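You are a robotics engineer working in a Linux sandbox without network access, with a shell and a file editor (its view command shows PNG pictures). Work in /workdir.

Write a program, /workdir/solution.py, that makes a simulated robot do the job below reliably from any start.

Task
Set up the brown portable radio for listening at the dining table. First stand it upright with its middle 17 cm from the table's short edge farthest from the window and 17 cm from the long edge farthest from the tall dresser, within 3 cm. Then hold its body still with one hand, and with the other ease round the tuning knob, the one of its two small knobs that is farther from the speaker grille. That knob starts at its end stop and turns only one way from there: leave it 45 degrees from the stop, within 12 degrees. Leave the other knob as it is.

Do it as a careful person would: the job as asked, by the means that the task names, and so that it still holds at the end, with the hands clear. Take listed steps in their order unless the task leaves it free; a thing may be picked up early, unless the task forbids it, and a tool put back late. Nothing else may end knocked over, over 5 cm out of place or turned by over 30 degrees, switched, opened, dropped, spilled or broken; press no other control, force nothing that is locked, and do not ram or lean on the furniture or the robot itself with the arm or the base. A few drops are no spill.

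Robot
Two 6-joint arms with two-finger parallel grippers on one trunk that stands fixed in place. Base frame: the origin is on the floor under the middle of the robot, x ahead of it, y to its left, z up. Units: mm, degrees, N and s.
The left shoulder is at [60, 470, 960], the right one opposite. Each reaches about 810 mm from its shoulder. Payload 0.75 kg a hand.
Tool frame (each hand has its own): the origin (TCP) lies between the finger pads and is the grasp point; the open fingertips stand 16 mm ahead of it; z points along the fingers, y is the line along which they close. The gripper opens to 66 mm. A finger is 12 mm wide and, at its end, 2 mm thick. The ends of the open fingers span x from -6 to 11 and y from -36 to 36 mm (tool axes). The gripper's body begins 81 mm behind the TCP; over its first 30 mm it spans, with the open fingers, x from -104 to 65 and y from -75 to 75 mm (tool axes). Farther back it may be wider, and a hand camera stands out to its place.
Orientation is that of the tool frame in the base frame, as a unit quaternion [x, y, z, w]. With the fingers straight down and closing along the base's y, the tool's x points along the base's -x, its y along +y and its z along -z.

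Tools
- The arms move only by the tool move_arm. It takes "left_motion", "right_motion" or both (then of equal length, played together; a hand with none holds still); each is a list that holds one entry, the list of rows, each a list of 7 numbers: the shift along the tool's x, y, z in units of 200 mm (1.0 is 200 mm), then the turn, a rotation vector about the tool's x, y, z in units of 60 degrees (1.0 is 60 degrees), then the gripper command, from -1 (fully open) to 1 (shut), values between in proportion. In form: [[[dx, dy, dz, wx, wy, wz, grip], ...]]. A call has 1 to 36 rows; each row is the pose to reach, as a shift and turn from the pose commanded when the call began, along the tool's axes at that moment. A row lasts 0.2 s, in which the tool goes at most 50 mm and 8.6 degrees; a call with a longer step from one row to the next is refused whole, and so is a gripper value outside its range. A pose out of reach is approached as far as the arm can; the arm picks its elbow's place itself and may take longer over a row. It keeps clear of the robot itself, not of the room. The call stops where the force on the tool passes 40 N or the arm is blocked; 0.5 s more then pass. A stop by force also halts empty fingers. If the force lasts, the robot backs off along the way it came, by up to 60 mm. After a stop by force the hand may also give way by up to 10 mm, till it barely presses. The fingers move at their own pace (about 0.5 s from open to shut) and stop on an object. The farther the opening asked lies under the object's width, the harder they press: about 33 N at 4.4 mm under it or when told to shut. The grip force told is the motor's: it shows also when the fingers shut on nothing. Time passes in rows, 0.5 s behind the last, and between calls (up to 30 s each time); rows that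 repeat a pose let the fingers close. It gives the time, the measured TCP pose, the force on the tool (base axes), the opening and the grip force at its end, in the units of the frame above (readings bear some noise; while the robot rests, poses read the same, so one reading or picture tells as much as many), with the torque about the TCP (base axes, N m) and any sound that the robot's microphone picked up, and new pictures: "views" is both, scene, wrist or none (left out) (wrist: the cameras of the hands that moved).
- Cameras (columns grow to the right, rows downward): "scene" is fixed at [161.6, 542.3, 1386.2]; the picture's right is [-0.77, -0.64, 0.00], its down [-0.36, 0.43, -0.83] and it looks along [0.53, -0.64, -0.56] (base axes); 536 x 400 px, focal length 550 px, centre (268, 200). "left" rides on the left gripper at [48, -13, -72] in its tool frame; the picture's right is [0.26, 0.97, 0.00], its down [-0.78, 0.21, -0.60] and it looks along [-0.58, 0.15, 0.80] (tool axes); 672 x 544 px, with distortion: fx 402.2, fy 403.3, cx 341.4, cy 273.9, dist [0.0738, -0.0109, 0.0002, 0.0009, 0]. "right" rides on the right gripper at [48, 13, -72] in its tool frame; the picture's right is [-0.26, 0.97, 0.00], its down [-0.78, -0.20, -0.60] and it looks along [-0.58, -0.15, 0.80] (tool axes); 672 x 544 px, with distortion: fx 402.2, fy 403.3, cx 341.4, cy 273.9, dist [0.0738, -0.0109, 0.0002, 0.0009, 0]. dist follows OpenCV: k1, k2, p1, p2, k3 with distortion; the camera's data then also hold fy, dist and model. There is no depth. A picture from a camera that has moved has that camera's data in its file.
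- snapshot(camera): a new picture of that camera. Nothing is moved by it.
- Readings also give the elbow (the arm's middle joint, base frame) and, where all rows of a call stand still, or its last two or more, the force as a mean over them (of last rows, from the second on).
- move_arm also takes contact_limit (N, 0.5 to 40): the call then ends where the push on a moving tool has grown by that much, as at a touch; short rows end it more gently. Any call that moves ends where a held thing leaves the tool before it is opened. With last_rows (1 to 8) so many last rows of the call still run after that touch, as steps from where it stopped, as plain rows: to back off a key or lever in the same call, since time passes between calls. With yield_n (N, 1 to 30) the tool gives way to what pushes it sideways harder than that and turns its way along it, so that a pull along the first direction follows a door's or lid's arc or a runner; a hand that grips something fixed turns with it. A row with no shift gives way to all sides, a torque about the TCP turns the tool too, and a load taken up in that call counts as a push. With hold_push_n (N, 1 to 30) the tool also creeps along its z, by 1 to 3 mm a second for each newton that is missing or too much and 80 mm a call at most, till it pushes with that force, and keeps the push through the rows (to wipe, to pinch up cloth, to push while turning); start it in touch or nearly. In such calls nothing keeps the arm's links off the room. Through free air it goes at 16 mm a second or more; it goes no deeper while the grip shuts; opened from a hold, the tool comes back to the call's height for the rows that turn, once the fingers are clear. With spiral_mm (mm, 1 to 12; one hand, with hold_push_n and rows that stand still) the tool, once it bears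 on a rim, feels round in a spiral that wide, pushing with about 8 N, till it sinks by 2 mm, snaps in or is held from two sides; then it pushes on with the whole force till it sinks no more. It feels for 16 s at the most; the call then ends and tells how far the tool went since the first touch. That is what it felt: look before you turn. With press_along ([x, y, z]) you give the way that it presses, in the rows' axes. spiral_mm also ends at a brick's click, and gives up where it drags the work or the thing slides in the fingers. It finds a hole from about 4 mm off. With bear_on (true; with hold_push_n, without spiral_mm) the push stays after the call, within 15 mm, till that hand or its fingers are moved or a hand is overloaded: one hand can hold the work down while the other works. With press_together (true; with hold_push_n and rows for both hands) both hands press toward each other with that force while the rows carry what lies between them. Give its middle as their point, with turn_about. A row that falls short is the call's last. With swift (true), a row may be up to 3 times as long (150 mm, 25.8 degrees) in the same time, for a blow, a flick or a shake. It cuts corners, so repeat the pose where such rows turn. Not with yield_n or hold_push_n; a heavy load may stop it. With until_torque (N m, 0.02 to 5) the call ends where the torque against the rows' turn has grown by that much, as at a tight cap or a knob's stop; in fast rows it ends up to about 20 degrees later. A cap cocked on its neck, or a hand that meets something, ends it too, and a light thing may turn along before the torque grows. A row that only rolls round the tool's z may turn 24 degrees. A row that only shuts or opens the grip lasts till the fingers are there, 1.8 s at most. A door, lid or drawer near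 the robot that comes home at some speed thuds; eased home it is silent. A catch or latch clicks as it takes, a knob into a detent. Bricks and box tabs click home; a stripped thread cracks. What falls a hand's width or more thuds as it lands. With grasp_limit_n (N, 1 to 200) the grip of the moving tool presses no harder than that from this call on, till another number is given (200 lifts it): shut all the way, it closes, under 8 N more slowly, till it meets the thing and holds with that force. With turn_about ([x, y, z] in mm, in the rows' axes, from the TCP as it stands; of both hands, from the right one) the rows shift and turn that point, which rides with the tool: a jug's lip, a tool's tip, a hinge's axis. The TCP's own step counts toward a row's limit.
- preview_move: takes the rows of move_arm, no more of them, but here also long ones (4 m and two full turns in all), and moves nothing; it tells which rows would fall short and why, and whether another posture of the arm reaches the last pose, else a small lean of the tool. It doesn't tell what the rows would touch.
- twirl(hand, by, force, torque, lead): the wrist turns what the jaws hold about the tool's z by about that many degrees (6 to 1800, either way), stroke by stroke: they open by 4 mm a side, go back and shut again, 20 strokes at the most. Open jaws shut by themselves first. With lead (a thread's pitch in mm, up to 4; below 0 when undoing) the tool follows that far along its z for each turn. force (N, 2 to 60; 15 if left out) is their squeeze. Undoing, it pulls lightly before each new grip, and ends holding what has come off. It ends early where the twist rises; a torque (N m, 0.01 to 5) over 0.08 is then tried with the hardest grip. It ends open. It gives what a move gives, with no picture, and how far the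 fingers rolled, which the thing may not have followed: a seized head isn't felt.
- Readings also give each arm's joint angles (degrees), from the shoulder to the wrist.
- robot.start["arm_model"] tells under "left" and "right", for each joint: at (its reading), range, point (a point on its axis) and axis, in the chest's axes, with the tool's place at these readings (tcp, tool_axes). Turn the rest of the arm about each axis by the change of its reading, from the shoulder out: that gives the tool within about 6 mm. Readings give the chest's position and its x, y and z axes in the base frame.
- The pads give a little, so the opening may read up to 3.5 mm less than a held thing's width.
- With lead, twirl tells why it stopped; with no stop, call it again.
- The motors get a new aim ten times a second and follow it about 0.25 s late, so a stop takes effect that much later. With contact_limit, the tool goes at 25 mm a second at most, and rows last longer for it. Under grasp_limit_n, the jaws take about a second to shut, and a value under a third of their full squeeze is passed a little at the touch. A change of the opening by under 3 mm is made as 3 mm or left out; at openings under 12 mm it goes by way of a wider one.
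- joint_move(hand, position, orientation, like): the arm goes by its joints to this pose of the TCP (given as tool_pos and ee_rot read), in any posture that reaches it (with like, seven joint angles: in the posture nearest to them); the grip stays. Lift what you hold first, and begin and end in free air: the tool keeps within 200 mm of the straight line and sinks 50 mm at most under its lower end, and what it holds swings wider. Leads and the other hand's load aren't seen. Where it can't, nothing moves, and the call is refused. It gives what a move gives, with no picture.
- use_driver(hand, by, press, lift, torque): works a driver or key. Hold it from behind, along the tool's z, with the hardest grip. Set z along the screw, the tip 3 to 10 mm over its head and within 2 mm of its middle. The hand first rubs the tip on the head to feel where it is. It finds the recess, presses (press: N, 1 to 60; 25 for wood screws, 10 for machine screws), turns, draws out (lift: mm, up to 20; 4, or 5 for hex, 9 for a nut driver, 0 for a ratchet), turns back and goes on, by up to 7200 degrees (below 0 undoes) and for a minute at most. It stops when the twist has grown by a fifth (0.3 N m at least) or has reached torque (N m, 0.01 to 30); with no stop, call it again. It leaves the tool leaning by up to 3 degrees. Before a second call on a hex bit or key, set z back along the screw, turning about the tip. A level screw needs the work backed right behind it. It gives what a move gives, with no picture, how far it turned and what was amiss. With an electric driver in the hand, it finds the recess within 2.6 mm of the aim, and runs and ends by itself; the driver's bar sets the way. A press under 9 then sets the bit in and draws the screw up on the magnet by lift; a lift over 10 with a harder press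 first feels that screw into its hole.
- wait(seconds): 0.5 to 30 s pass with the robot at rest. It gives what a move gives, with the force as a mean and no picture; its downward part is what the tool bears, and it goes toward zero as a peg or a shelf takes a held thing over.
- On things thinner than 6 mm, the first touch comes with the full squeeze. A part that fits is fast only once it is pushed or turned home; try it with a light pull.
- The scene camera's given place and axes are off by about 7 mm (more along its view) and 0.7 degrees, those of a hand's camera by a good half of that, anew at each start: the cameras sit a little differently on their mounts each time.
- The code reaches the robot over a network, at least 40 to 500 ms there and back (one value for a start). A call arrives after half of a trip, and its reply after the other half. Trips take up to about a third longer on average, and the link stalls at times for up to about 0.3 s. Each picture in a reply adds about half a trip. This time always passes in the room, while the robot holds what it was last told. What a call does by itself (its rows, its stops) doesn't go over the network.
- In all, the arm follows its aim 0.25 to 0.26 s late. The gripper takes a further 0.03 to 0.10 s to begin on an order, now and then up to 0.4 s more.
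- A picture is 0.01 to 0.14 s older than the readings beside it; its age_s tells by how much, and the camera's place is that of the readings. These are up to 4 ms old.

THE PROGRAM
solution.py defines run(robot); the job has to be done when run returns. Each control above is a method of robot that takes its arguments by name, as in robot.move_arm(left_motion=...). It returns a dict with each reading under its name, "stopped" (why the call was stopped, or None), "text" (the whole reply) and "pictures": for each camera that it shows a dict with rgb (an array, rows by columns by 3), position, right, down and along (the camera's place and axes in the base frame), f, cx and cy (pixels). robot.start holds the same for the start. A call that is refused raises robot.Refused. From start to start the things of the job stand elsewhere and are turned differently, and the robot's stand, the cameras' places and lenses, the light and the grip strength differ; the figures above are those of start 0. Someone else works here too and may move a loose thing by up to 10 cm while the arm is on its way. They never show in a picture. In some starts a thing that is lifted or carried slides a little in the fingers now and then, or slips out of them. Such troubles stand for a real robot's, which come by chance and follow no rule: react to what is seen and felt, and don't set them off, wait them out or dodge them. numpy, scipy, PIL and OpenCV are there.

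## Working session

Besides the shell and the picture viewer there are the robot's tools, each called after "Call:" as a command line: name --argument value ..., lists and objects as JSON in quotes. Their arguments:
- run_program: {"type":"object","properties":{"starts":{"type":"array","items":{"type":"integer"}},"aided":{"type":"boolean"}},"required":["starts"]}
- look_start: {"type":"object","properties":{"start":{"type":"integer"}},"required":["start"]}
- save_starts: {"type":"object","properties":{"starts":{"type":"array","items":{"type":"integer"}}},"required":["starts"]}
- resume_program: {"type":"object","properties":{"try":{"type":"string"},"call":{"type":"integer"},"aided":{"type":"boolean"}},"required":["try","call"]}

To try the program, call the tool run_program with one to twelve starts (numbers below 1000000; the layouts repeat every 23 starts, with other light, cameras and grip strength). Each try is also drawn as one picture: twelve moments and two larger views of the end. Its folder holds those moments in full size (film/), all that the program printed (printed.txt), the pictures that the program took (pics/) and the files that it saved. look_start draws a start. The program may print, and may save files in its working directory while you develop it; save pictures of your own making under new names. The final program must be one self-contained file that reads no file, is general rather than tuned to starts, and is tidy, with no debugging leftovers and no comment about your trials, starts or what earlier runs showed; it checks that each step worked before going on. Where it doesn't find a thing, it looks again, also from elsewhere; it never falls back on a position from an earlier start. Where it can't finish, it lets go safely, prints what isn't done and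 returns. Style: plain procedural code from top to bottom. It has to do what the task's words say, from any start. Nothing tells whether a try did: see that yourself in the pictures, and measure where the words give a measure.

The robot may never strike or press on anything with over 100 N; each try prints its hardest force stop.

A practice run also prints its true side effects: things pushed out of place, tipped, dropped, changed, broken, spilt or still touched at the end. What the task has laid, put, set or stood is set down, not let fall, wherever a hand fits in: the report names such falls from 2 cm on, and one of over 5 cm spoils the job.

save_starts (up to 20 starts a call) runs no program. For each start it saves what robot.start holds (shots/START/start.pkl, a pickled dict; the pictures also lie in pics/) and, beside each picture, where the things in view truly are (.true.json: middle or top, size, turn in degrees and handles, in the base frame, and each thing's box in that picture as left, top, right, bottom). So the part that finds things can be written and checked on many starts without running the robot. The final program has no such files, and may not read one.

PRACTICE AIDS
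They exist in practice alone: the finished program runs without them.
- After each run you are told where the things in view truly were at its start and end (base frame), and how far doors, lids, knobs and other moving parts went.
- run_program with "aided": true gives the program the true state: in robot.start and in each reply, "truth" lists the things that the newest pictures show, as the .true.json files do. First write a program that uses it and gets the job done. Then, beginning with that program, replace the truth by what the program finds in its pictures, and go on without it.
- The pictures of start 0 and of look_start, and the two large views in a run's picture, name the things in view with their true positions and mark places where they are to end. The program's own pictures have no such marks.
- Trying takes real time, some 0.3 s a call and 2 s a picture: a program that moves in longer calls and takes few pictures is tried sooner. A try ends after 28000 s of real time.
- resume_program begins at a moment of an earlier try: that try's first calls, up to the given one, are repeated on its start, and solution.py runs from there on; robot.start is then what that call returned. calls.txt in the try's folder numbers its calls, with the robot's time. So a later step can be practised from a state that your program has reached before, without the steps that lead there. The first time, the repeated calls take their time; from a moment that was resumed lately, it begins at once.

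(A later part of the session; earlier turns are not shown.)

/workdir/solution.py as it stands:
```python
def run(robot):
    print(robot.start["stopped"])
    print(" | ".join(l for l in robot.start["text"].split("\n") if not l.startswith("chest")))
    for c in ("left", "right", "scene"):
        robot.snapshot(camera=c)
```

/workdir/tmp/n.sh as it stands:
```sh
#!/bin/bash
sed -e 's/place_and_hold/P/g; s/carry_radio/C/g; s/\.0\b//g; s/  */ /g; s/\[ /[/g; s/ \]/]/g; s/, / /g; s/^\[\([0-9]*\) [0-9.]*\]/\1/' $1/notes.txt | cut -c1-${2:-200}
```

View /workdir/tmp/a.png

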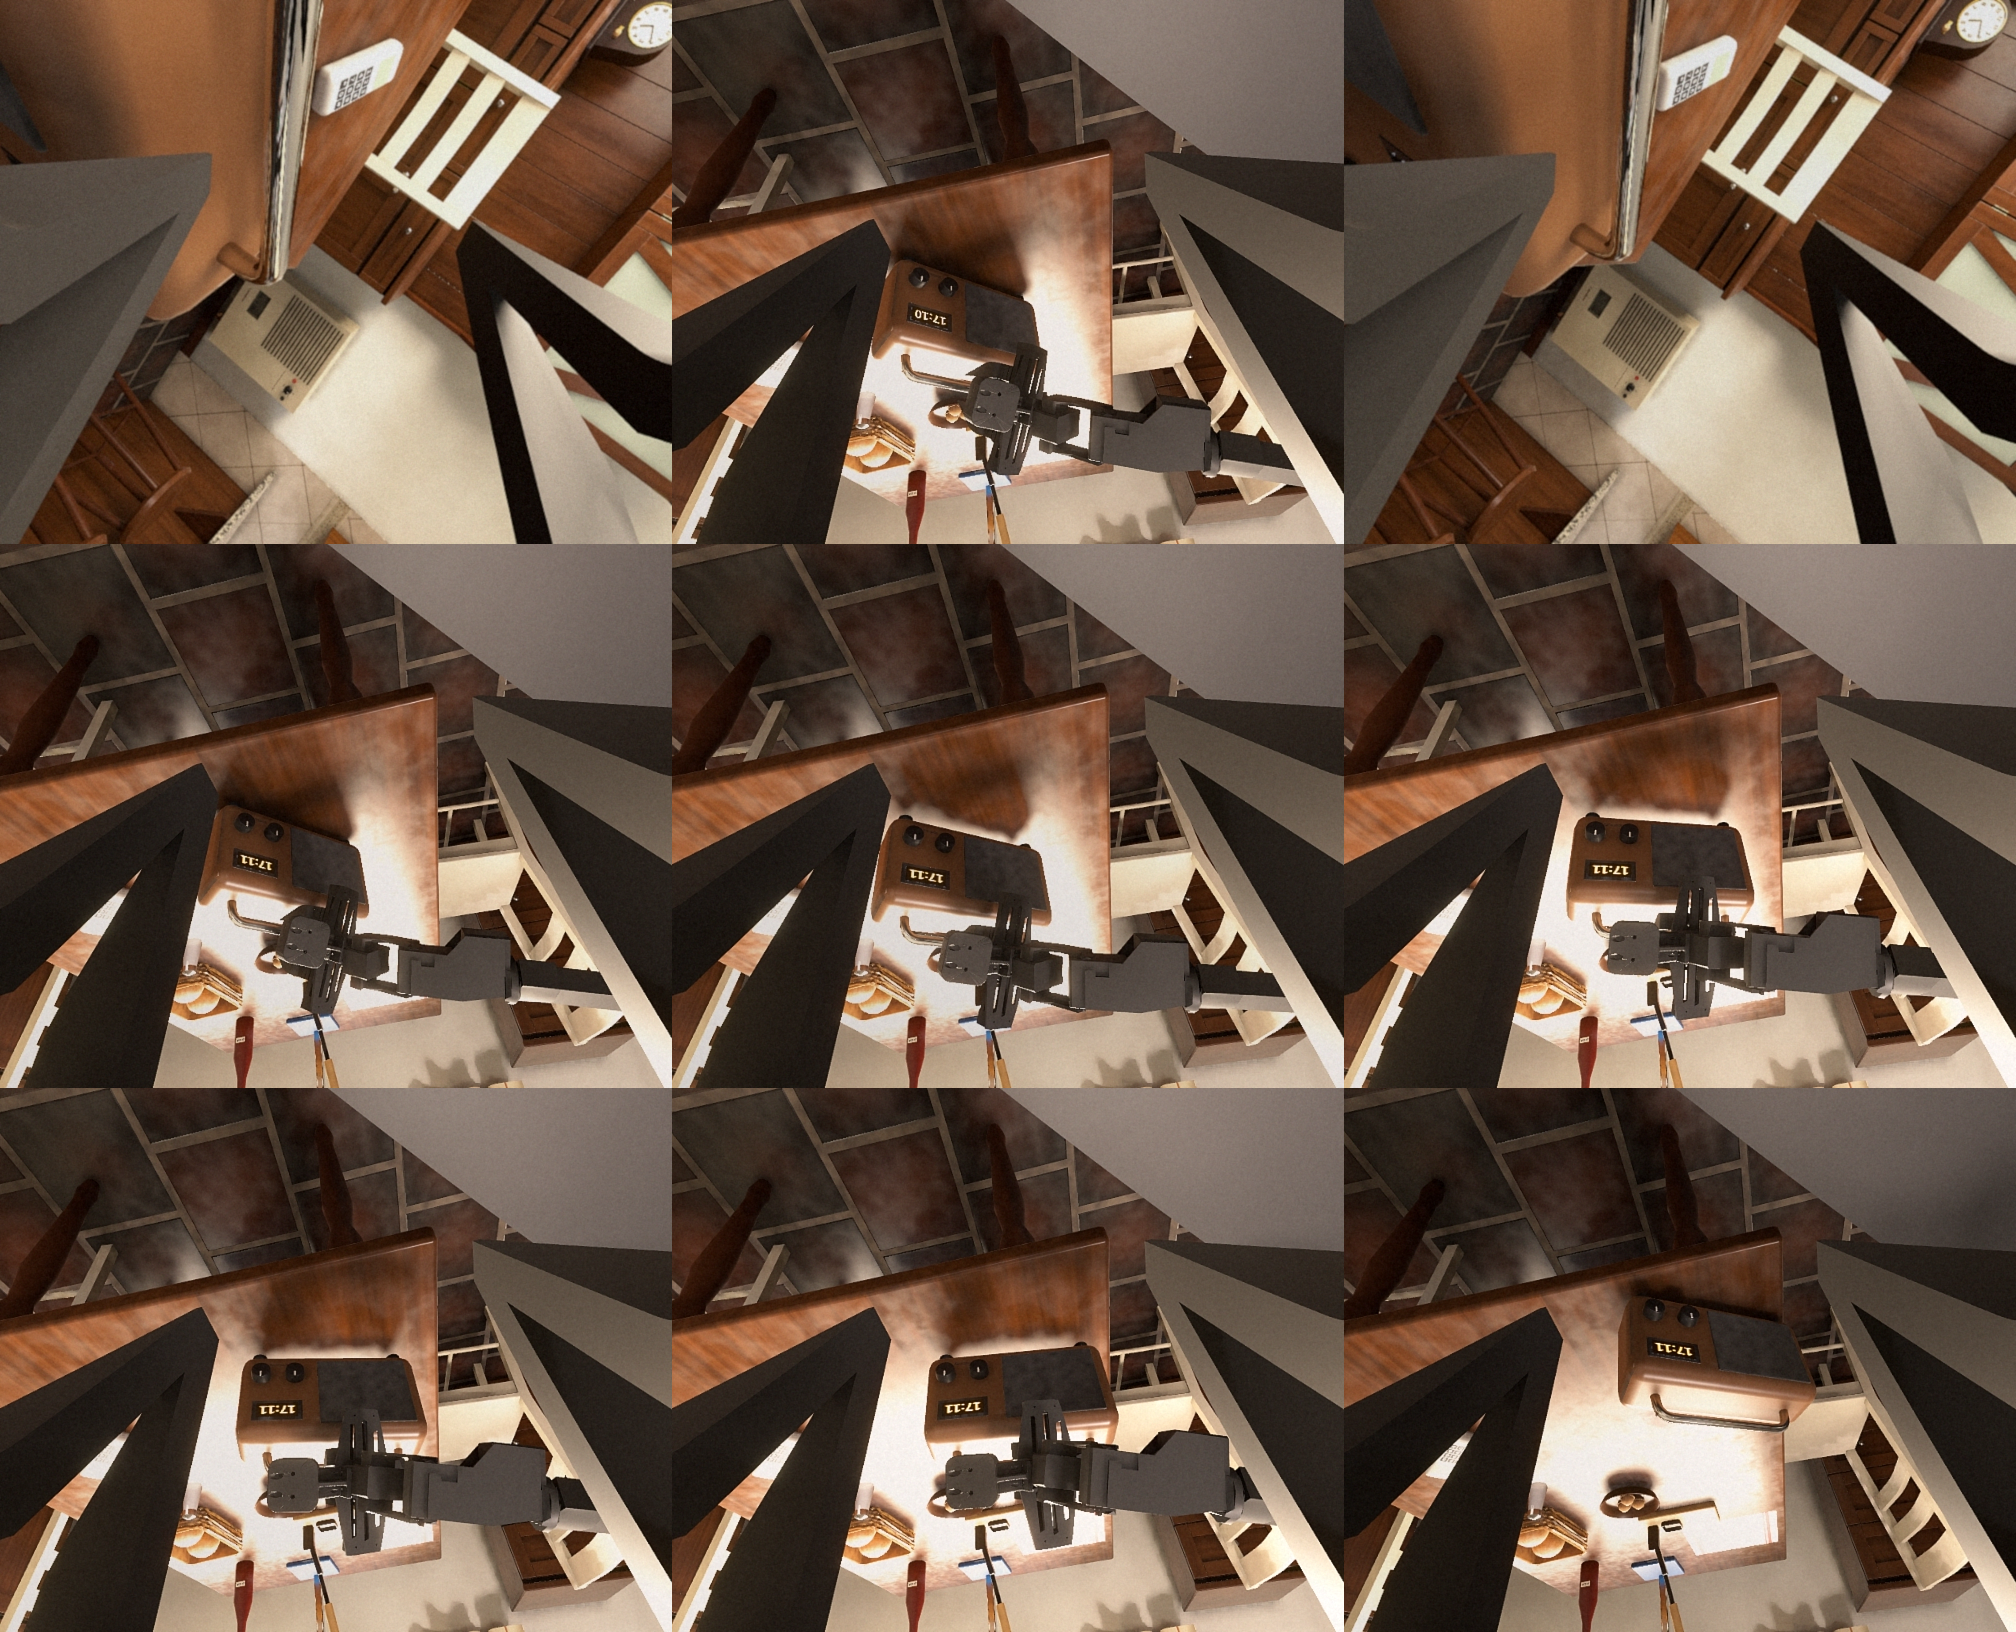

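Call:
resume_program --try "046_start448" --call 49 --aided true

```text
start 448: the program ran to its end; ended at 80 s after 3 calls; force stops 0; side effects: radio is still touched; picture: runs/048_start448/film.png
truly, at the start (base frame, mm): radio middle [581.0, -3.0, 856.0], turned -90.0 degrees; dining table top [1096.0, 247.0, 760.0], turned -135.0 degrees; radio tuning knob middle [529.0, -102.0, 816.0], turned to 0.0 degrees (shut 0.0, open 270.0); radio volume knob middle [529.0, -55.0, 816.0], turned to 0.0 degrees (shut 0.0, open 270.0)
truly, at the end (base frame, mm): radio middle [482.0, 38.0, 880.0], turned -53.0 degrees; radio tuning knob middle [501.0, -70.0, 836.0], turned to -0.0 degrees (shut 0.0, open 270.0); radio volume knob middle [473.0, -33.0, 837.0], turned to -0.0 degrees (shut 0.0, open 270.0)
truly, parts that move: radio tuning knob turns from 0 (shut) to 270 (open) degrees: 0 at the start, 0 to 0 on the way, -0 at the end; radio volume knob turns from 0 (shut) to 270 (open) degrees: 0 at the start, 0 to 0 on the way, -0 at the end
None
taken
```

Call:
resume_program --try "046_start448" --call 58 --aided true

```text
start 448: the program ran to its end; ended at 93 s after 3 calls; force stops 0; side effects: radio is still touched; picture: runs/049_start448/film.png
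truly, at the start (base frame, mm): radio middle [581.0, -3.0, 856.0], turned -90.0 degrees; dining table top [1096.0, 247.0, 760.0], turned -135.0 degrees; radio tuning knob middle [529.0, -102.0, 816.0], turned to 0.0 degrees (shut 0.0, open 270.0); radio volume knob middle [529.0, -55.0, 816.0], turned to 0.0 degrees (shut 0.0, open 270.0)
truly, at the end (base frame, mm): radio middle [483.0, 45.0, 859.0], turned -54.0 degrees; radio tuning knob middle [499.0, -65.0, 817.0], turned to 0.0 degrees (shut 0.0, open 270.0); radio volume knob middle [471.0, -27.0, 818.0], turned to 0.0 degrees (shut 0.0, open 270.0)
truly, parts that move: radio tuning knob turns from 0 (shut) to 270 (open) degrees: 0 at the start, 0 to 0 on the way, 0 at the end; radio volume knob turns from 0 (shut) to 270 (open) degrees: 0 at the start, 0 to 0 on the way, 0 at the end
None
t: 92.0 | left_tool_pos: [503.1, 58.6, 945.6] | left_ee_rot: [0.431, 0.749, 0.404, 0.299] | left_ft_force: [-9.6, 10.7, -1.7] | left_wrist_torque: [-0.26, 0.07, -0.22] | left_finger_gap: 9.2 | left_finger_force: 32.9 | left_joint angles: [59.4, 49.2, 0.0, 53.7, -61.9, 77.7, 14.3] | left_elbow: [195.1, 240.9, 1111.0] | right_tool_pos: [157.8, -221.8, 1150.5] | right_ee_rot: [-0.441, 0.887, 0.063, 0.124] | right_ft_force: [-1.9, 2.3, 1.2] | right_wrist_torque: [-0.4, 0.06, -0.1] | right_finger_gap: 66.0 | right_finger_force: 0.0 | right_joint angles: [72.4, -25.1, 0.0, 98.6, -5.2, 91.5, 18.6] | right_elbow: [38.1, -540.0, 1256.9] | left joints allow a turn about the tool's z of: [190.0, -160.0]
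```

Call:
resume_program --try "046_start448" --call 59 --aided true

```text
start 448: the program ran to its end; ended at 94 s after 3 calls; force stops 0; side effects: none; picture: runs/050_start448/film.png
truly, at the start (base frame, mm): radio middle [581.0, -3.0, 856.0], turned -90.0 degrees; dining table top [1096.0, 247.0, 760.0], turned -135.0 degrees; radio tuning knob middle [529.0, -102.0, 816.0], turned to 0.0 degrees (shut 0.0, open 270.0); radio volume knob middle [529.0, -55.0, 816.0], turned to 0.0 degrees (shut 0.0, open 270.0)
truly, at the end (base frame, mm): radio middle [483.0, 46.0, 856.0], turned -55.0 degrees; radio tuning knob middle [497.0, -64.0, 816.0], turned to 0.0 degrees (shut 0.0, open 270.0); radio volume knob middle [471.0, -26.0, 816.0], turned to 0.0 degrees (shut 0.0, open 270.0)
truly, parts that move: radio tuning knob turns from 0 (shut) to 270 (open) degrees: 0 at the start, 0 to 0 on the way, 0 at the end; radio volume knob turns from 0 (shut) to 270 (open) degrees: 0 at the start, 0 to 0 on the way, 0 at the end
None
t: 93.3 | left_tool_pos: [505.4, 60.6, 946.4] | left_ee_rot: [0.431, 0.748, 0.407, 0.298] | left_ft_force: [-8.1, 12.4, -2.3] | left_mean force: [-8.21, 11.56, -1.95] | left_wrist_torque: [0.0, 0.16, 0.21] | left_finger_gap: 34.2 | left_finger_force: 0.0 | left_joint angles: [59.2, 49.2, 0.0, 53.7, -62.2, 77.7, 14.2] | left_elbow: [196.0, 242.1, 1111.1] | right_tool_pos: [157.8, -221.9, 1150.3] | right_ee_rot: [-0.441, 0.887, 0.063, 0.124] | right_ft_force: [-1.5, 2.3, 0.8] | right_mean force: [-1.05, 2.56, 1.08] | right_wrist_torque: [-0.4, 0.09, -0.11] | right_finger_gap: 66.0 | right_finger_force: 0.1 | right_joint angles: [72.4, -25.1, 0.0, 98.6, -5.2, 91.4, 18.6] | right_elbow: [37.9, -540.0, 1257.2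] | left joints allow a turn about the tool's z of: [190.0, -160.0]
```

Call:
resume_program --try "046_start448" --call 65 --aided true

```text
start 448: the program ran to its end; ended at 103 s after 3 calls; force stops 0; side effects: radio is still touched; picture: runs/051_start448/film.png
truly, at the start (base frame, mm): radio middle [581.0, -3.0, 856.0], turned -90.0 degrees; dining table top [1096.0, 247.0, 760.0], turned -135.0 degrees; radio tuning knob middle [529.0, -102.0, 816.0], turned to 0.0 degrees (shut 0.0, open 270.0); radio volume knob middle [529.0, -55.0, 816.0], turned to 0.0 degrees (shut 0.0, open 270.0)
truly, at the end (base frame, mm): radio middle [483.0, 46.0, 856.0], turned -55.0 degrees; dining table top [1096.0, 247.0, 760.0], turned -135.0 degrees; radio tuning knob middle [497.0, -64.0, 816.0], turned to 0.0 degrees (shut 0.0, open 270.0); radio volume knob middle [471.0, -26.0, 816.0], turned to 0.0 degrees (shut 0.0, open 270.0)
truly, parts that move: radio tuning knob turns from 0 (shut) to 270 (open) degrees: 0 at the start, 0 to 0 on the way, 0 at the end; radio volume knob turns from 0 (shut) to 270 (open) degrees: 0 at the start, 0 to 0 on the way, 0 at the end
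None
t: 102.2 | left_tool_pos: [517.2, 70.4, 947.8] | left_ee_rot: [0.422, 0.753, 0.409, 0.297] | left_ft_force: [0.6, -4.1, -0.6] | left_wrist_torque: [0.13, -0.08, 0.11] | left_finger_gap: 34.5 | left_finger_force: 0.8 | left_joint angles: [57.7, 49.3, 0.0, 53.1, -62.3, 77.4, 14.0] | left_elbow: [202.1, 244.9, 1110.0] | right_tool_pos: [157.8, -221.8, 1150.5] | right_ee_rot: [-0.441, 0.887, 0.063, 0.124] | right_ft_force: [-1.9, 2.3, 1.2] | right_wrist_torque: [-0.4, 0.06, -0.1] | right_finger_gap: 66.0 | right_finger_force: 0.0 | right_joint angles: [72.4, -25.1, 0.0, 98.6, -5.2, 91.4, 18.6] | right_elbow: [38.1, -540.0, 1256.9] | left joints allow a turn about the tool's z of: [190.0, -160.0]
```

```bash
cd /workdir && cp tmp/final_v4.py solution.py && ls runs/050_start448/pics && python3 - <<'E'
from PIL import Image
import numpy as np, glob
I=[]
for r in ('048','049','050','051'):
    a=np.array(Image.open(sorted(glob.glob(f'runs/{r}_start448/pics/*left.png'))[-1]).convert('RGB').resize((494,400)))
    b=np.array(Image.open(sorted(glob.glob(f'runs/{r}_start448/pics/*scene.png'))[-1]).convert('RGB').crop((200,110,447,310)).resize((494,400),Image.LANCZOS))
    I.append(np.vstack([a,b]))
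Image.fromarray(np.hstack(I)).save('tmp/a.png')
E
bash tmp/n.sh runs/047_start448 230 | awk '$1>=7 && $1<=45' | grep -v "watch"
```

```text
078_left.json
078_left.png
079_right.json
079_right.png
080_scene.json
080_scene.png
7 truth [581 -3 856] 0.00 0 760.00 [581 -3 944] [0]
7 mount right 2 1.00 [0.5 -0.4 -3.]
7 search scene sure 109 0.85 seen off [590.3 -17.2 762.3] [-0.3 0.3 -1.1]
7 search left sure 93 0.82 seen off [582.2 63.4 715.4] [5. 2.8 2.6]
7 search right sure 116 0.91 seen off [590.2 41.2 790.8] [0. -3.1 3.9]
7 locate [-0. 1.9 0.2 0.4 -1.2 -1.1 -0.3 -0.7 -1.6]
7 corner [88. 77.] [110. 99.] 1.00
7 survey [589.8 5.2] -0.81 goal [498.2 46.1] off [91.6 -40.9]
7 plan 87.07 left [60 20] [498.2 46.1] 37.50
7 looking [0. 35. 0.]
8 reach l n=16 [441. 83. 1029.] err [1.4 1.2 -7.3] 1.3 tau [0.5 -1.9 -1.6] F18 lead [0.2 -0.7 -0.5] sag [0. 0.1 -0.2] gap 66 q [54 24 67 -24 74 -49] 
9 truth [581 -3 856] 0.00 0 760.00 [581 -3 944] [0 0]
9 mount left 3 1.00 [1. -1.6 -6.]
9 sight left sure 88 0.79 seen off [1.4 0.7 2.2] [-1.3 1.7 2.2] [6.1 3.1]
10 reach l n=9 [554. 21. 992.] err [0.3 -0.6 -2.] 0.3 tau [0.5 -2.7 -1.3] F20 lead [0.1 -0.5 -0.5] sag [-0.1 0.6 -0.3] gap 66 q [49 38 65 -49 36 -19] 
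11 truth [581 -3 856] 0.00 0 760.00 [581 -3 944] [0 0]
11 top above left 32 0.70 -5.20 -3.53
11 shift [-4.7 0.1 -3.3] [-0.8 -5.2 -2.3]
12 reach l n=3 [555. 21. 967.] err [1.7 -0.4 3.] 0.3 tau [0.7 -2.1 1.7] F6 lead [-0. -0.5 0.6] sag [-0.4 0.4 0.2] gap 34 q [48 40 66 -53 33 -15] 
13 truth [581 -3 856] 0.00 0 760.00 [581 -3 944] [0 0]
14 reach l n=8 [589. 4. 943.] err [-0.7 -2.3 -1.3] 0.5 tau [-0.1 -2.8 -1.2] F25 lead [0.2 -0.2 -0.1] sag [0.2 0.9 0.1] gap 34 q [47 50 52 -48 35 -21] 
15 reach l n=2 [593. 8. 949.] err [3. 1.8 4.5] 0.6 tau [1. 4.1 -1.3] F11 lead [0.1 2.6 0.4] sag [-0.3 0.8 0.7] gap 34 q [47 50 51 -47 35 -23] 
16 reach l n=2 [586. 4. 944.] err [-3.8 -2. -0.9] 0.5 tau [0.4 5.3 0.5] F31 lead [-0.1 2.3 0.5] sag [-0.3 0.1 0.4] gap 34 q [47 50 52 -46 35 -23] 
17 truth [581 -3 856] 0.00 0 760.00 [581 -3 944] [0 0]
18 set_opening<C l n=1 [584. 4. 942.] err [0. 0. 0.] 0 tau [-0.3 2.2 -0.1] F10 lead [-0. 2.2 0.3] sag [-0.3 0.1 0.4] gap 11 q [47 50 52 -46 36 -23] 
19 hoist l n=2 [583. 3. 942.] err [-1.7 0.2 -4.6] 0.6 tau [0.2 5.6 -1.8] F13 lead [0. 3.8 -0.3] sag [-0.3 0.1 0.4] gap 11 q [47 50 52 -45 36 -24] 
20 hoist l n=2 [584. 3. 944.] err [-2. 0.6 -8.1] 0.8 tau [-0.3 11.3 -6.2] F21 lead [0.1 4.4 -1.1] sag [-0.3 0.1 0.4] gap 11 q [47 50 51 -44 37 -25] 
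21 hoist l n=3 [586. 1. 956.] err [-0.5 0.1 -2.] 0.4 tau [0. 8.1 -5.7] F23 lead [0.2 3.2 -1.] sag [-0.3 0.1 0.4] gap 11 q [47 50 49 -43 38 -27] 
22 hoist l n=2 [588. -0. 964.] err [0.4 -0.7 2.5] 0.2 tau [0.2 6.9 -5.4] F25 lead [0.2 2.9 -0.4] sag [-0.3 0.1 0.4] gap 11 q [47 50 47 -42 39 -28] 
23 hoist l n=7 [576. 6. 963.] err [3.1 3.1 1.9] 0.4 tau [-1.1 5.6 -5.] F26 lead [-0.3 2.8 -0.2] sag [-0.3 0.1 0.4] gap 11 q [50 50 48 -49 46 -18] 
24 truth [571 0 877] 7.00 1 780.00 [570 1 965] [0 0]
25 hoist l n=7 [556. 8. 967.] err [-0.3 -0.8 5.4] 0.6 tau [-0.6 6.7 -5.4] F25 lead [-0.3 2.9 0.] sag [-0.3 0.1 0.4] gap 11 q [53 49 48 -54 54 -8] 
26 truth [549 2 880] 15.00 1 782.00 [547 2 968] [0 0]
27 hoist l n=7 [536. 15. 967.] err [-0.4 -2.5 5.5] 1.4 tau [-0.7 6.2 -2.4] F13 lead [-0.2 2.6 0.] sag [-0.3 0.1 0.4] gap 11 q [56 49 49 -57 62 -1] 
28 truth [528 8 880] 22.00 1 781.00 [526 9 968] [0 0]
29 hoist l n=7 [516. 30. 963.] err [0.8 -0.1 2.] 0.4 tau [-0.9 7.5 -2.2] F20 lead [-0.3 2.6 0.] sag [-0.3 0.1 0.4] gap 11 q [58 49 50 -58 71 4] 
30 truth [505 25 877] 29.00 1 779.00 [505 24 965] [0 0]
31 hoist l n=7 [494. 44. 964.] err [0. -0. 2.7] 0.3 tau [-1.1 6.5 -3.2] F12 lead [-0.3 2.3 0.1] sag [-0.3 0.1 0.4] gap 11 q [60 48 50 -59 80 9] 
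32 truth [482 38 878] 37.00 1 780.00 [481 37 966] [0 0]
33 hoist l n=2 [492. 43. 963.] err [-1.4 -1. 3.6] 0.5 tau [-0.1 5.5 -2.6] F10 lead [-0.1 2. 0.3] sag [-0.3 0.1 0.4] gap 11 q [60 48 50 -59 80 10] 
34 hoist l n=2 [491. 44. 958.] err [-1.7 -0.5 -1.8] 0.3 tau [0.9 6. -1.5] F17 lead [0.1 2.2 0.3] sag [-0.3 0.1 0.4] gap 11 q [60 48 51 -59 79 10] 
35 hoist l n=2 [492. 45. 954.] err [-0.7 -0. 0.7] 0.3 tau [0.6 4.9 -1.4] F13 lead [0.1 2.2 0.4] sag [-0.3 0.1 0.4] gap 11 q [60 48 52 -59 79 11] 
36 hoist l n=2 [492. 45. 952.] err [-0.2 -0.9 2.1] 0.2 tau [0.5 5.7 -2.2] F12 lead [0.2 2.5 0.9] sag [-0.3 0.1 0.4] gap 11 q [60 48 52 -59 79 11] 
37 hoist l n=2 [492. 47. 945.] err [-0.4 0.9 -3.6] 0.3 tau [0.7 7.9 -1.9] F23 lead [0.1 2.4 -0.3] sag [-0.3 0.1 0.4] gap 11 q [60 48 54 -60 78 12] 
38 bear<let_go l n=2 [492. 48. 945.] err [0.2 1.1 -0.1] 0.6 tau [-0.8 2.4 -1.9] F8 lead [-0.3 0.9 0.2] sag [-0.3 0.1 0.4] gap 11 q [60 48 54 -60 78 13] 
39 bear<let_go l n=2 [492. 49. 944.] err [0. 1.1 -0.4] 0.5 tau [0.1 -0.4 0.5] F2 lead [-0.3 -0. -0.1] sag [-0.3 0.1 0.4] gap 11 q [60 48 55 -61 78 13] 
40 bear<let_go l n=2 [493. 50. 944.] err [1. 0.5 0.1] 0.7 tau [-0.4 -0.4 1.6] F12 lead [-0.3 0.3 0.4] sag [-0.3 0.1 0.4] gap 11 q [60 48 55 -62 78 13] 
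41 set_opening<let_go l n=1 [492. 49. 945.] err [0. 0. 0.] 0 tau [-0.2 -1.1 -0.9] F13 lead [-0.2 0.2 0.4] sag [-0.3 0.1 0.4] gap 34 q [60 48 55 -62 78 12] 
42 let_go l n=7 [444. 35. 968.] err [-1. -2.3 -5.4] 0.5 tau [-0.6 4.5 0.5] F24 lead [-0.2 2.4 0.8] sag [0. 0.5 0.7] gap 34 q [65 44 58 -61 82 13] 
43 let_go l n=4 [413. 39. 1034.] err [-1.8 1.9 0.4] 0.3 tau [-0.8 4.2 -2.2] F8 lead [-0.1 1.5 -1.2] sag [0.2 -0.2 -0.7] gap 34 q [68 38 57 -60 88 8] 
44 look_round l n=16 [158. 223. 1159.] err [-1.5 2.8 9.] 1.7 tau [-0.4 2.8 1.] F13 lead [0.4 0.4 0.2] sag [0.6 -0.8 -0.] gap 66 q [72 -26 98 -6 91 18] 
44 look_round r n=16 [160. -220. 1147.] err [0.2 -0.1 -3.2] 1.1 tau [-0.4 -1.1 -0.9] F8 lead [-1.2 -0.6 -0.3] sag [-1.1 -0.1 -0.1] gap 66 q [72 -24 98 -6 92 18] 
45 truth [482 45 856] 36.00 0 760.00 [482 45 944] [0]
```

View /workdir/tmp/a.png

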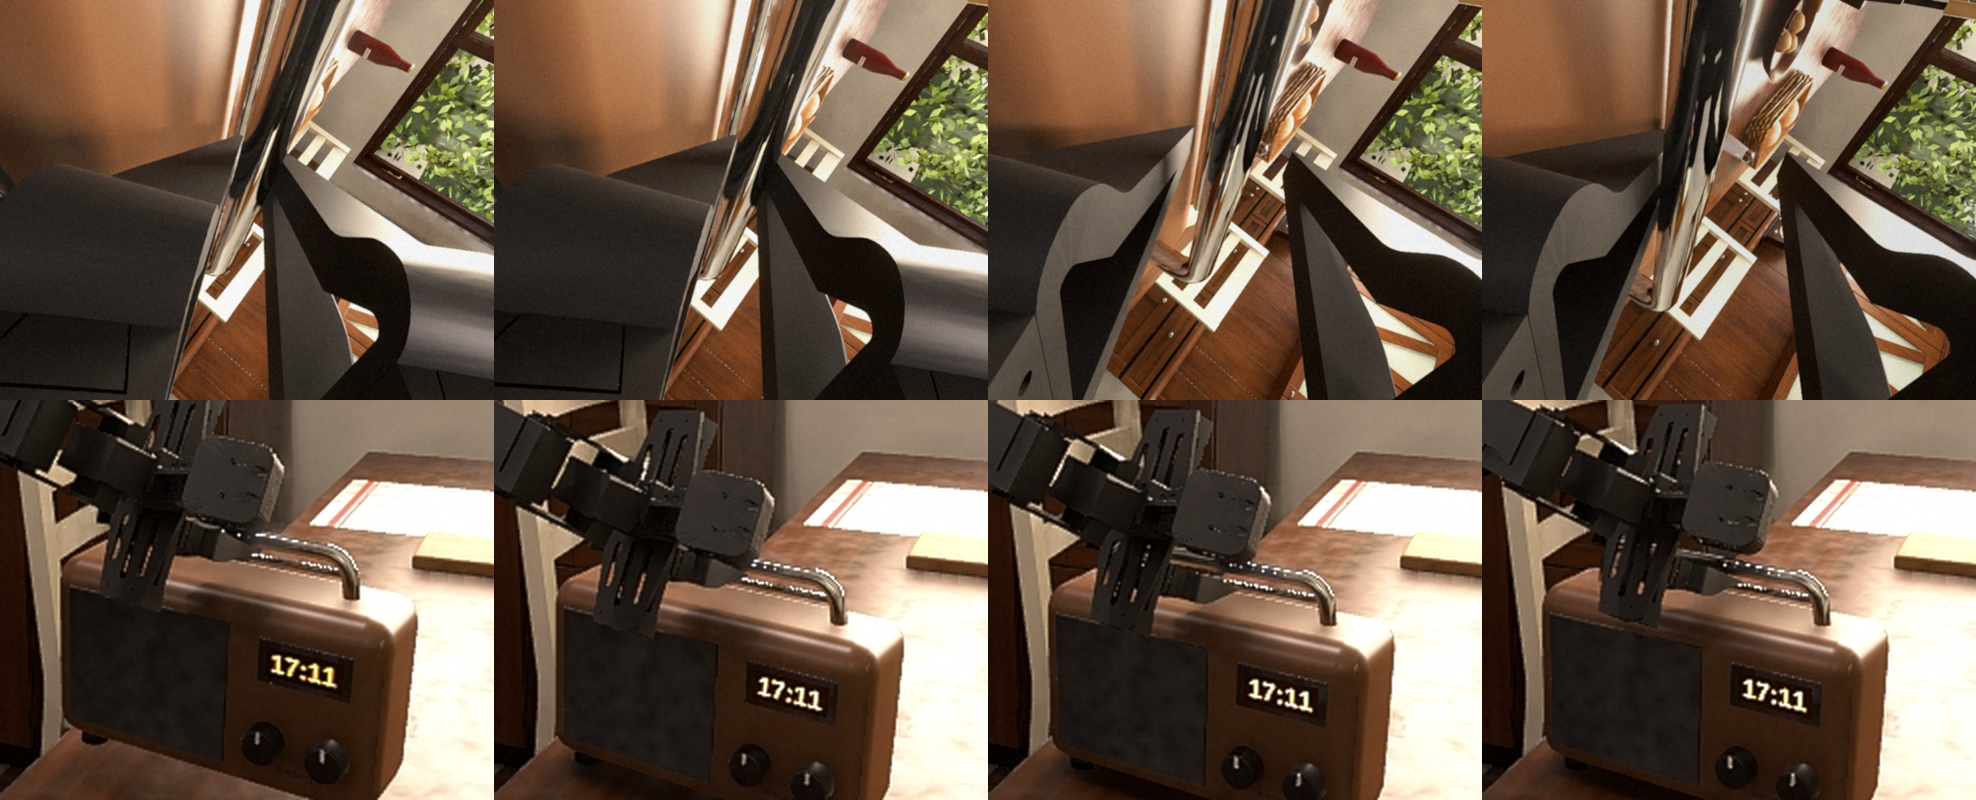

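```bash
cd /workdir && cat > tmp/lg.py <<'E'
import re,sys,glob,numpy as np
np.set_printoptions(precision=1,suppress=True,linewidth=200)
num=lambda s:np.array(s.split(),float)
for f in sorted(sum((glob.glob(a+'/notes.txt') for a in sys.argv[1:]),[])):
    M=[]
    for l in open(f):
        m=re.match(r'\[(\d+) .*?\]\s+(\S+) ([lr]) n=\d+ \[(.*?)\] err \[(.*?)\].*tau \[(.*?)\].*gap (\d+)',l)
        if m: M.append((m[2],int(m[1]),num(m[4]),num(m[6]),int(m[7]),num(m[5])))
        elif '] plan ' in l: M.append(('plan',' '.join(l.split()[4:8])))
    for i,m in enumerate(M):
        if m[0]=='plan': plan=m[1]
        if m[0]=='set_opening<carry_radio':
            j=next(k for k in range(i,len(M)) if M[k][0]=='set_opening<let_go'); h=max([k for k in range(i,j) if M[k][0].startswith('hoist')]+[i])
            print(f[5:17],m[1],plan[:14],'| last hoist +%d'%(M[h][2][2]-m[2][2]),'tau',[float(M[k][3][2]) for k in range(max(h-3,i),h+1)],'bears',j-h-1,M[j-1][2]-M[h][2],'open +%d'%(M[j][2][2]-m[2][2]),'then',[(M[k][5].round().astype(int).tolist(),M[k][4]) for k in range(j+1,j+5) if 'let_go' in M[k][0]])
E
python3 tmp/lg.py 'runs/040*' 'runs/044*'
```

```text
040_start402 17 left [50 20] [ | last hoist +4 tau [-1.7, -1.8, -1.5, 0.5] bears 2 [ 1. -1.  0.] open +13 then [([3, -3, 4], 34), ([0, 0, 1], 34)]
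040_start403 18 left [35 35] [ | last hoist +33 tau [-1.9, -3.5, -6.1, 1.9] bears 2 [ 1. -1.  5.] open +38 then [([0, -2, 5], 34), ([2, 1, 1], 34)]
040_start403 43 left [35 35] [ | last hoist +6 tau [-1.1, -1.0, -0.1, 0.8] bears 3 [-9. -5. -3.] open +2 then [([-2, -3, 1], 34), ([-1, 0, -2], 34)]
040_start406 17 left [55 10] [ | last hoist +14 tau [-2.8, -0.1, 0.3, 0.4] bears 4 [ -2.  -2. -10.] open +4 then [([0, -3, 4], 34), ([-2, -2, 0], 34)]
040_start406 52 right [ 0 35] | last hoist +32 tau [-6.2, -4.6, -2.0, 0.8] bears 0 [0. 0. 0.] open +32 then [([0, 1, 2], 34), ([-3, 2, -1], 34)]
040_start406 75 right [ 0 35] | last hoist +0 tau [-1.3, -0.8, -0.9, -0.3] bears 1 [-1.  1.  0.] open +1 then [([1, 0, 2], 34), ([1, 1, 2], 34)]
040_start407 17 left [50 5] [4 | last hoist +4 tau [-1.6, 0.1, 0.1, 0.1] bears 1 [0. 0. 0.] open +4 then [([2, -1, 4], 34), ([0, 0, 2], 34)]
040_start408 17 left [45 15] [ | last hoist +1 tau [-1.0, -3.2, -0.8, -0.3] bears 2 [ 0.  0. -1.] open +2 then [([2, 0, 3], 34), ([-1, 2, 0], 34)]
040_start412 17 left [ 0 25] | last hoist +2 tau [-1.0, -0.8, -1.0, -0.2] bears 2 [-4. -3. -1.] open +1 then [([-3, -2, 3], 34), ([-3, -2, 0], 34)]
040_start413 17 left [40 5] [4 | last hoist +2 tau [-0.9, -1.3, -2.6, 0.5] bears 4 [ 4. -3. -2.] open +4 then [([4, -2, 4], 34), ([-2, -2, 1], 34)]
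040_start414 17 left [55 15] [ | last hoist +14 tau [-1.4, -3.3, 0.3, 0.5] bears 2 [ 1.  2. -4.] open +0 then [([4, -2, -3], 36), ([26, 0, -74], 36)]
040_start414 54 left [15 15] [ | last hoist +1 tau [-1.0, -0.8, -0.7, -0.8] bears 2 [-1. -1. -2.] open +-1 then [([0, 0, 4], 34), ([0, -1, 0], 34)]
040_start415 17 right [50 -5]  | last hoist +0 tau [-2.1, -1.6, -1.1, -0.9] bears 2 [1. 0. 0.] open +0 then [([-1, 2, 4], 34), ([0, -1, 0], 34)]
040_start416 17 right [45 30]  | last hoist +10 tau [0.2, -1.5, -0.6, 0.7] bears 4 [-3.  5. -6.] open +5 then [([0, 1, 1], 34), ([0, 0, 3], 34)]
040_start416 47 right [45 35]  | last hoist +8 tau [-1.9, -0.2, -0.3, 0.6] bears 2 [-6.  3. -3.] open +5 then [([1, 0, 5], 34), ([0, -1, 1], 34)]
040_start416 94 left [10 15] [ | last hoist +2 tau [-1.2, -0.7, -1.2, -1.1] bears 2 [-1.  1. -2.] open +0 then [([-2, 0, 1], 34), ([-1, 0, 2], 34)]
040_start417 17 left [ 0 35] | last hoist +3 tau [-1.2, -1.0, -1.7, -0.6] bears 1 [ 1. -1. -1.] open +3 then [([-1, 0, 3], 34), ([2, 2, 1], 34)]
040_start418 17 left [30 5] [4 | last hoist +-2 tau [-1.5, -1.1, -1.3, -0.4] bears 3 [ 3.  1. -2.] open +-4 then [([-1, 1, 2], 34), ([0, 0, 1], 34)]
044_start402 17 left [50 20] [ | last hoist +6 tau [-1.6, -1.5, -1.5, 0.1] bears 2 [ 0. -3.  2.] open +8 then [([1, -2, 5], 34), ([1, -1, 0], 34)]
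044_start406 17 left [60 10] [ | last hoist +1 tau [-0.8, -1.5, -0.7, -0.6] bears 2 [-2. -2.  0.] open +0 then [([0, -2, 4], 34), ([-4, -4, 0], 34)]
044_start406 55 right [ 0 35] | last hoist +1 tau [-0.8, -1.1, -0.3, 0.0] bears 2 [-1.  3. -1.] open +0 then [([1, 2, -1], 34), ([0, 0, 2], 34)]
044_start406 106 right [ 15 -10 | last hoist +26 tau [-2.7, -4.7, -2.6, 1.2] bears 0 [0. 0. 0.] open +27 then [([-2, 3, 1], 34), ([-2, 1, 0], 34)]
044_start406 136 right [10 20]  | last hoist +12 tau [-2.6, -2.1, -0.7, 0.5] bears 1 [0. 1. 0.] open +12 then [([-1, 0, 1], 34), ([0, -1, 1], 34)]
044_start407 17 left [50 5] [4 | last hoist +3 tau [-1.6, -1.6, -1.4, 0.5] bears 2 [0. 0. 0.] open +3 then [([1, 0, 2], 34), ([0, 0, 0], 34)]
044_start414 17 left [50 15] [ | last hoist +3 tau [-1.2, -1.3, -1.1, -0.0] bears 2 [ 1.  1. -2.] open +1 then [([4, 2, 3], 34), ([-1, 0, 1], 34)]
044_start416 18 right [40 35]  | last hoist +1 tau [-1.8, -1.1, -1.3, -0.1] bears 2 [-4.  2. -2.] open +-1 then [([0, 2, 2], 34), ([-4, 1, 0], 34)]
044_start419 17 right [50 10]  | last hoist +2 tau [-1.2, -0.9, -0.5, 0.3] bears 2 [-1.  1.  0.] open +2 then [([0, 3, 4], 34), ([-2, 0, 0], 34)]
044_start420 17 right [50 30]  | last hoist +1 tau [-1.0, -3.0, -1.0, -0.6] bears 2 [-4.  2. -2.] open +-2 then [([2, -2, -2], 34), ([-2, 0, -2], 34)]
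044_start420 56 left [25 25] [ | last hoist +2 tau [-0.9, -0.6, -1.1, -0.3] bears 2 [-1. -1. -2.] open +0 then [([1, -2, 3], 34), ([-1, 1, -1], 34)]
044_start421 18 left [45 15] [ | last hoist +2 tau [-2.3, -1.2, -0.9, 0.3] bears 1 [ 0.  0. -1.] open +2 then [([3, 0, 4], 34), ([-2, 0, -1], 34)]
044_start422 17 left [ 0 25] | last hoist +1 tau [-0.8, -1.0, -1.1, 0.3] bears 2 [ 2.  1. -1.] open +1 then [([0, -1, 3], 34), ([-1, 1, 0], 34)]
044_start423 17 right [50 5] [ | last hoist +4 tau [-1.8, -0.4, -0.7, 0.5] bears 2 [0. 1. 0.] open +4 then [([2, 5, 6], 34), ([0, -2, 0], 34)]
044_start424 17 left [30 10] [ | last hoist +0 tau [-2.7, -1.0, -1.2, 0.8] bears 1 [1. 0. 1.] open +1 then [([0, -1, 4], 34), ([0, -1, 1], 34)]
044_start424 64 left [25 5] [4 | last hoist +1 tau [-1.1, -1.0, -3.7, -1.4] bears 1 [ 1. -1.  0.] open +2 then [([0, -1, 4], 34), ([-2, -2, -2], 34)]
044_start429 18 left [55 10] [ | last hoist +2 tau [-1.2, -1.8, -1.4, -1.5] bears 2 [-2. -2. -2.] open +0 then [([0, 0, 5], 34), ([0, -1, -1], 34)]
044_start429 54 right [ 0 35] | last hoist +0 tau [-0.8, -3.3, -0.8, -0.8] bears 2 [-3.  2. -2.] open +-1 then [([-2, 1, 0], 34), ([2, -2, 0], 34)]
044_start429 106 right [ 0 20] | last hoist +5 tau [-2.6, -1.2, -0.2, 1.0] bears 2 [-1.  2. -1.] open +4 then [([1, 2, 0], 34), ([0, 0, 1], 34)]
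044_start429 137 right [10 -5]  | last hoist +1 tau [-0.8, -1.1, -1.3, -1.1] bears 1 [ 0.  0. -1.] open +0 then [([-1, -1, 0], 34), ([1, 0, 0], 34)]
044_start429 175 right [ 5 10] | last hoist +4 tau [-1.0, -0.5, -0.1, 1.1] bears 2 [-1.  2. -1.] open +3 then [([-1, 1, 1], 34), ([-2, 0, 3], 34)]
044_start429 237 right [ 15 -10 | last hoist +1 tau [-0.9, -0.9, -3.6, -0.8] bears 1 [ 1.  1. -1.] open +0 then [([1, 0, 0], 34), ([1, -2, -1], 34), ([-1, 2, 1], 34)]
044_start429 276 right [5 5] [ | last hoist +0 tau [-0.7, -1.1, -0.9, -0.1] bears 2 [ 0.  1. -1.] open +-1 then [([-1, 1, 2], 34), ([1, -1, 0], 34)]
```

```bash
cd /workdir && bash tmp/n.sh runs/040_start403 170 | awk '$1>=18 && $1<=31' | grep -vE "watch|search|look_round|locate|corner"; echo; bash tmp/n.sh runs/040_start406 170 | awk '$1>=52 && $1<=64' | grep -vE "watch|search|look_round|locate|corner"; echo;  bash tmp/n.sh runs/044_start406 170 | awk '$1>=106 && $1<=117' | grep -vE "watch|search|look_round|locate|corner"; echo; bash tmp/n.sh runs/040_start402 250 | awk '$1>=36 && $1<=44' | grep -vE "watch|search|look_round|locate|corner"
```

```text
18 set_opening<C l n=1 [535. -0. 945.] err [0. 0. 0.] 0 tau [0.5 -3.7 -1.9] F29 lead [-0.2 -0.5 -0.4] sag [-0.1 0.4 -0.1] gap 12 q [43 40 63 14 32 -70] 
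19 hoist l n=2 [535. -0. 945.] err [-1.2 0.7 -4.] 0.4 tau [0.2 2.6 -3.5] F17 lead [-0.1 1.5 -0.9] sag [-0.1 0.4 -0.1] gap 12 q [43 40 63 13 33 -69] 
20 hoist l n=2 [534. -1. 950.] err [-2.8 1.2 -4.6] 1 tau [-0.2 8. -6.1] F22 lead [0.1 2.9 -1.4] sag [-0.1 0.4 -0.1] gap 12 q [43 40 62 12 35 -68] 
21 hoist l n=2 [539. -6. 978.] err [1.5 -3.6 16.7] 2.1 tau [0.2 -0.2 1.9] F15 lead [0. 0. 0.] sag [-0.1 0.1 -0.4] gap 0 q [43 39 59 13 35 -69] stopped in row 4 (left hand
23 bear<let_go l n=2 [539. -6. 978.] err [-0.5 0.4 0.4] 0.4 tau [0.2 0.1 -2.5] F19 lead [-0.1 0.1 -0.1] sag [-0.1 0.1 -0.4] gap 0 q [43 39 59 13 35 -68] 
24 bear<let_go l n=2 [540. -7. 983.] err [0.9 -1.3 4.5] 0.8 tau [0.8 -0.7 -2.1] F21 lead [-0.1 -0. -0.1] sag [-0.1 0.1 -0.4] gap 0 q [43 39 58 14 35 -69] 
25 set_opening<let_go l n=1 [540. -7. 983.] err [0. 0. 0.] 0 tau [0.1 -0.5 -1.5] F14 lead [-0. -0.1 -0.2] sag [-0.1 0.1 -0.4] gap 34 q [43 39 58 13 35 -69] 
26 let_go l n=7 [513. 25. 1027.] err [-0.4 -1.8 5.3] 0.4 tau [-0.1 3.7 1.9] F27 lead [0.2 1.5 0.5] sag [0.3 -0. 0.1] gap 34 q [42 28 69 14 35 -70] 
27 let_go l n=3 [486. 27. 1082.] err [1.9 0.8 0.7] 0.6 tau [-0. 4.2 -2.9] F10 lead [-0. 1.5 -0.5] sag [-0. -0.3 0.1] gap 34 q [44 22 68 10 42 -64] 
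29 truth [535 -2 856] -1.00 0 760.00 [535 -2 944] [0]
30 truth [535 -2 856] -1.00 0 760.00 [535 -2 944] [0]
31 truth [535 -2 856] -1.00 0 760.00 [535 -2 944] [0]
31 survey [532.9 -3.5] -1.65 goal [451.1 -69.2] off [81.8 65.7]
31 plan 65.46 left [35 35] [451.1 -69.2] 10.00
31 looking [0. 35. 0.]

52 set_opening<C r n=1 [517. -68. 944.] err [0. 0. 0.] 0 tau [-0.4 -2.5 -0.1] F11 lead [-0.1 -0.2 -0.1] sag [-0.2 0.8 0.1] gap 10 q [35 36 66 24 52 -41] 
53 hoist r n=2 [515. -68. 944.] err [-2.1 -0.4 -3.8] 0.4 tau [-0.5 4.5 -4.3] F17 lead [-0.2 1.8 -0.8] sag [-0.2 0.8 0.1] gap 10 q [35 36 66 24 53 -41] 
54 hoist r n=2 [518. -68. 954.] err [0.3 -1.7 -0.3] 0.5 tau [0.2 6.4 -6.2] F25 lead [-0.1 2.6 -0.6] sag [-0.2 0.8 0.1] gap 10 q [35 36 64 23 54 -40] 
55 hoist r n=2 [519. -68. 956.] err [0. -2.1 -4.1] 0.5 tau [0.5 7.2 -4.6] F16 lead [0. 2.9 -1.2] sag [-0.2 0.8 0.1] gap 10 q [35 36 63 23 55 -39] 
56 hoist r n=2 [521. -63. 974.] err [1.8 2.5 10.8] 1.5 tau [-0.1 3.3 -2.] F7 lead [0.1 2.3 -0.5] sag [-0.2 0.8 0.1] gap 13 q [35 35 61 24 55 -39] 
57 hoist r n=7 [521. -63. 976.] err [8.2 13.3 13.1] 7.8 tau [-0.2 -0.1 0.8] F6 lead [0. 0. 0.] sag [0.1 0. -0.2] gap 0 q [35 35 61 24 55 -39] stopped in row 1 (right hand
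59 set_opening<let_go r n=1 [521. -63. 976.] err [0. 0. 0.] 0 tau [0.1 0.3 1.1] F10 lead [-0. -0. -0.1] sag [0.1 0. -0.2] gap 34 q [35 35 61 24 55 -39] 
60 let_go r n=7 [509. -93. 1027.] err [0.5 1. 2.5] 0.3 tau [-0.9 4.7 1.1] F27 lead [-0. 1.7 0.6] sag [0.3 -0.3 0.4] gap 34 q [32 28 64 24 60 -39] 
61 let_go r n=4 [476. -92. 1083.] err [-3.2 2. -1.4] 0.4 tau [0.3 3.7 -2.7] F10 lead [0.1 1.4 -0.6] sag [-0. -0.1 -0.] gap 34 q [35 22 62 21 66 -34] 
63 truth [530 -52 856] -24.00 0 760.00 [530 -52 944] [0]
64 truth [530 -52 856] -24.00 0 760.00 [530 -52 944] [0]
64 mount left 5 1.00 [-4.3 1.6 10.9]

106 set_opening<C r n=1 [458. -114. 941.] err [0. 0. 0.] 0 tau [-0.2 -1.9 0.5] F4 lead [-0.1 -0.4 0.3] sag [-0.2 0.3 -0.2] gap 9 q [46 29 72 -12 70 -64] 
107 hoist r n=2 [455. -116. 941.] err [-2.7 -1.9 -3.8] 0.8 tau [0.2 4.3 -2.7] F9 lead [-0.1 1.6 -0.3] sag [-0.2 0.3 -0.2] gap 9 q [46 29 72 -12 71 -64] 
108 hoist r n=2 [456. -115. 947.] err [-2.4 -1.8 -4.5] 0.7 tau [0.1 7.1 -4.7] F16 lead [-0.1 2.5 -1.1] sag [-0.2 0.3 -0.2] gap 9 q [46 29 71 -11 72 -64] 
109 hoist r n=2 [462. -110. 967.] err [2.5 2.1 9.4] 1.2 tau [-0. 3.8 -2.6] F9 lead [-0.2 2.1 -0.1] sag [-0.2 0.3 -0.2] gap 14 q [46 28 68 -12 73 -65] 
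110 hoist r n=2 [462. -110. 967.] err [3.6 3.4 6.9] 1.3 tau [-0.6 0. 1.2] F8 lead [0. 0. 0.] sag [0.3 -0. -0.3] gap 0 q [46 28 68 -12 73 -65] stopped in row 1 (right hand
112 set_opening<let_go r n=1 [463. -111. 968.] err [0. 0. 0.] 0 tau [0.4 -0.2 -0.2] F2 lead [-0. -0.1 -0.1] sag [0.3 -0. -0.3] gap 34 q [46 28 68 -12 73 -65] 
113 let_go r n=7 [443. -106. 1025.] err [-2.1 3.1 1.] 0.2 tau [-0.1 4.2 -2.4] F8 lead [-0. 1.6 -0.3] sag [0. -0.1 0.2] gap 34 q [48 25 63 -12 82 -65] 
114 let_go r n=4 [413. -108. 1083.] err [-1.9 0.9 -0.4] 0.6 tau [0.5 3.9 -2.6] F9 lead [-0.1 1.2 -1.] sag [-0.3 -0.4 -0.4] gap 34 q [51 22 57 -12 92 -64] 
116 truth [457 -121 856] 29.00 0 760.00 [457 -121 944] [0 0]
117 truth [457 -121 856] 29.00 0 760.00 [457 -121 944] [0 0]
117 mount left 8 0.82 [-4.4 2.2 10.9]

36 hoist l n=2 [496. 77. 954.] err [0.7 0.8 -0.9] 0.2 tau [0.6 6.4 -1.6] F20 lead [0.1 2.6 0.5] sag [0. 0.6 -0.2] gap 11 q [58 50 45 -50 82 10] 
37 hoist l n=2 [496. 78. 951.] err [1.3 1.4 1.] 0.1 tau [-0. 6. -1.7] F17 lead [-0.1 2.4 0.4] sag [0. 0.6 -0.2] gap 11 q [58 50 46 -50 82 11] 
38 hoist l n=2 [495. 77. 951.] err [0.4 -0. 3.7] 0.4 tau [-0.4 4.9 -1.8] F11 lead [-0.1 2.5 1.2] sag [0. 0.6 -0.2] gap 11 q [58 50 46 -50 82 11] 
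39 hoist l n=2 [495. 77. 948.] err [0.4 -0.2 1.4] 0.2 tau [-0. 5.9 -1.5] F18 lead [-0.1 2.7 1.2] sag [0. 0.6 -0.2] gap 11 q [58 50 47 -50 81 11] 
40 hoist l n=2 [495. 79. 946.] err [0.5 0.8 1.1] 0.7 tau [1. 4.3 0.5] F28 lead [0. 2.8 1.] sag [0. 0.6 -0.2] gap 11 q [58 50 48 -51 81 12] 
41 bear<let_go l n=2 [496. 78. 946.] err [0.4 -0.4 0.6] 0.2 tau [1.1 1. -2.2] F18 lead [0. 1.2 -0.3] sag [0. 0.6 -0.2] gap 11 q [58 49 48 -51 81 12] 
42 bear<let_go l n=2 [496. 78. 946.] err [0.4 -0.2 0.2] 0.1 tau [1.2 -1.2 -1.5] F22 lead [0. 0.6 -0.2] sag [0. 0.6 -0.2] gap 11 q [58 49 48 -51 81 12] 
43 set_opening<let_go l n=1 [498. 75. 955.] err [0. 0. 0.] 0 tau [0. -1.3 -0.2] F9 lead [0. 0.5 1.1] sag [0. 0.6 -0.2] gap 34 q [58 50 46 -51 81 12] 
44 let_go l n=7 [458. 58. 996.] err [2.6 -2.8 4.4] 1.4 tau [-0.8 4.3 -2.2] F8 lead [-0.2 2.2 -0.2] sag [0.2 0.5 0.3] gap 34 q [62 46 46 -51 86 12] 
```

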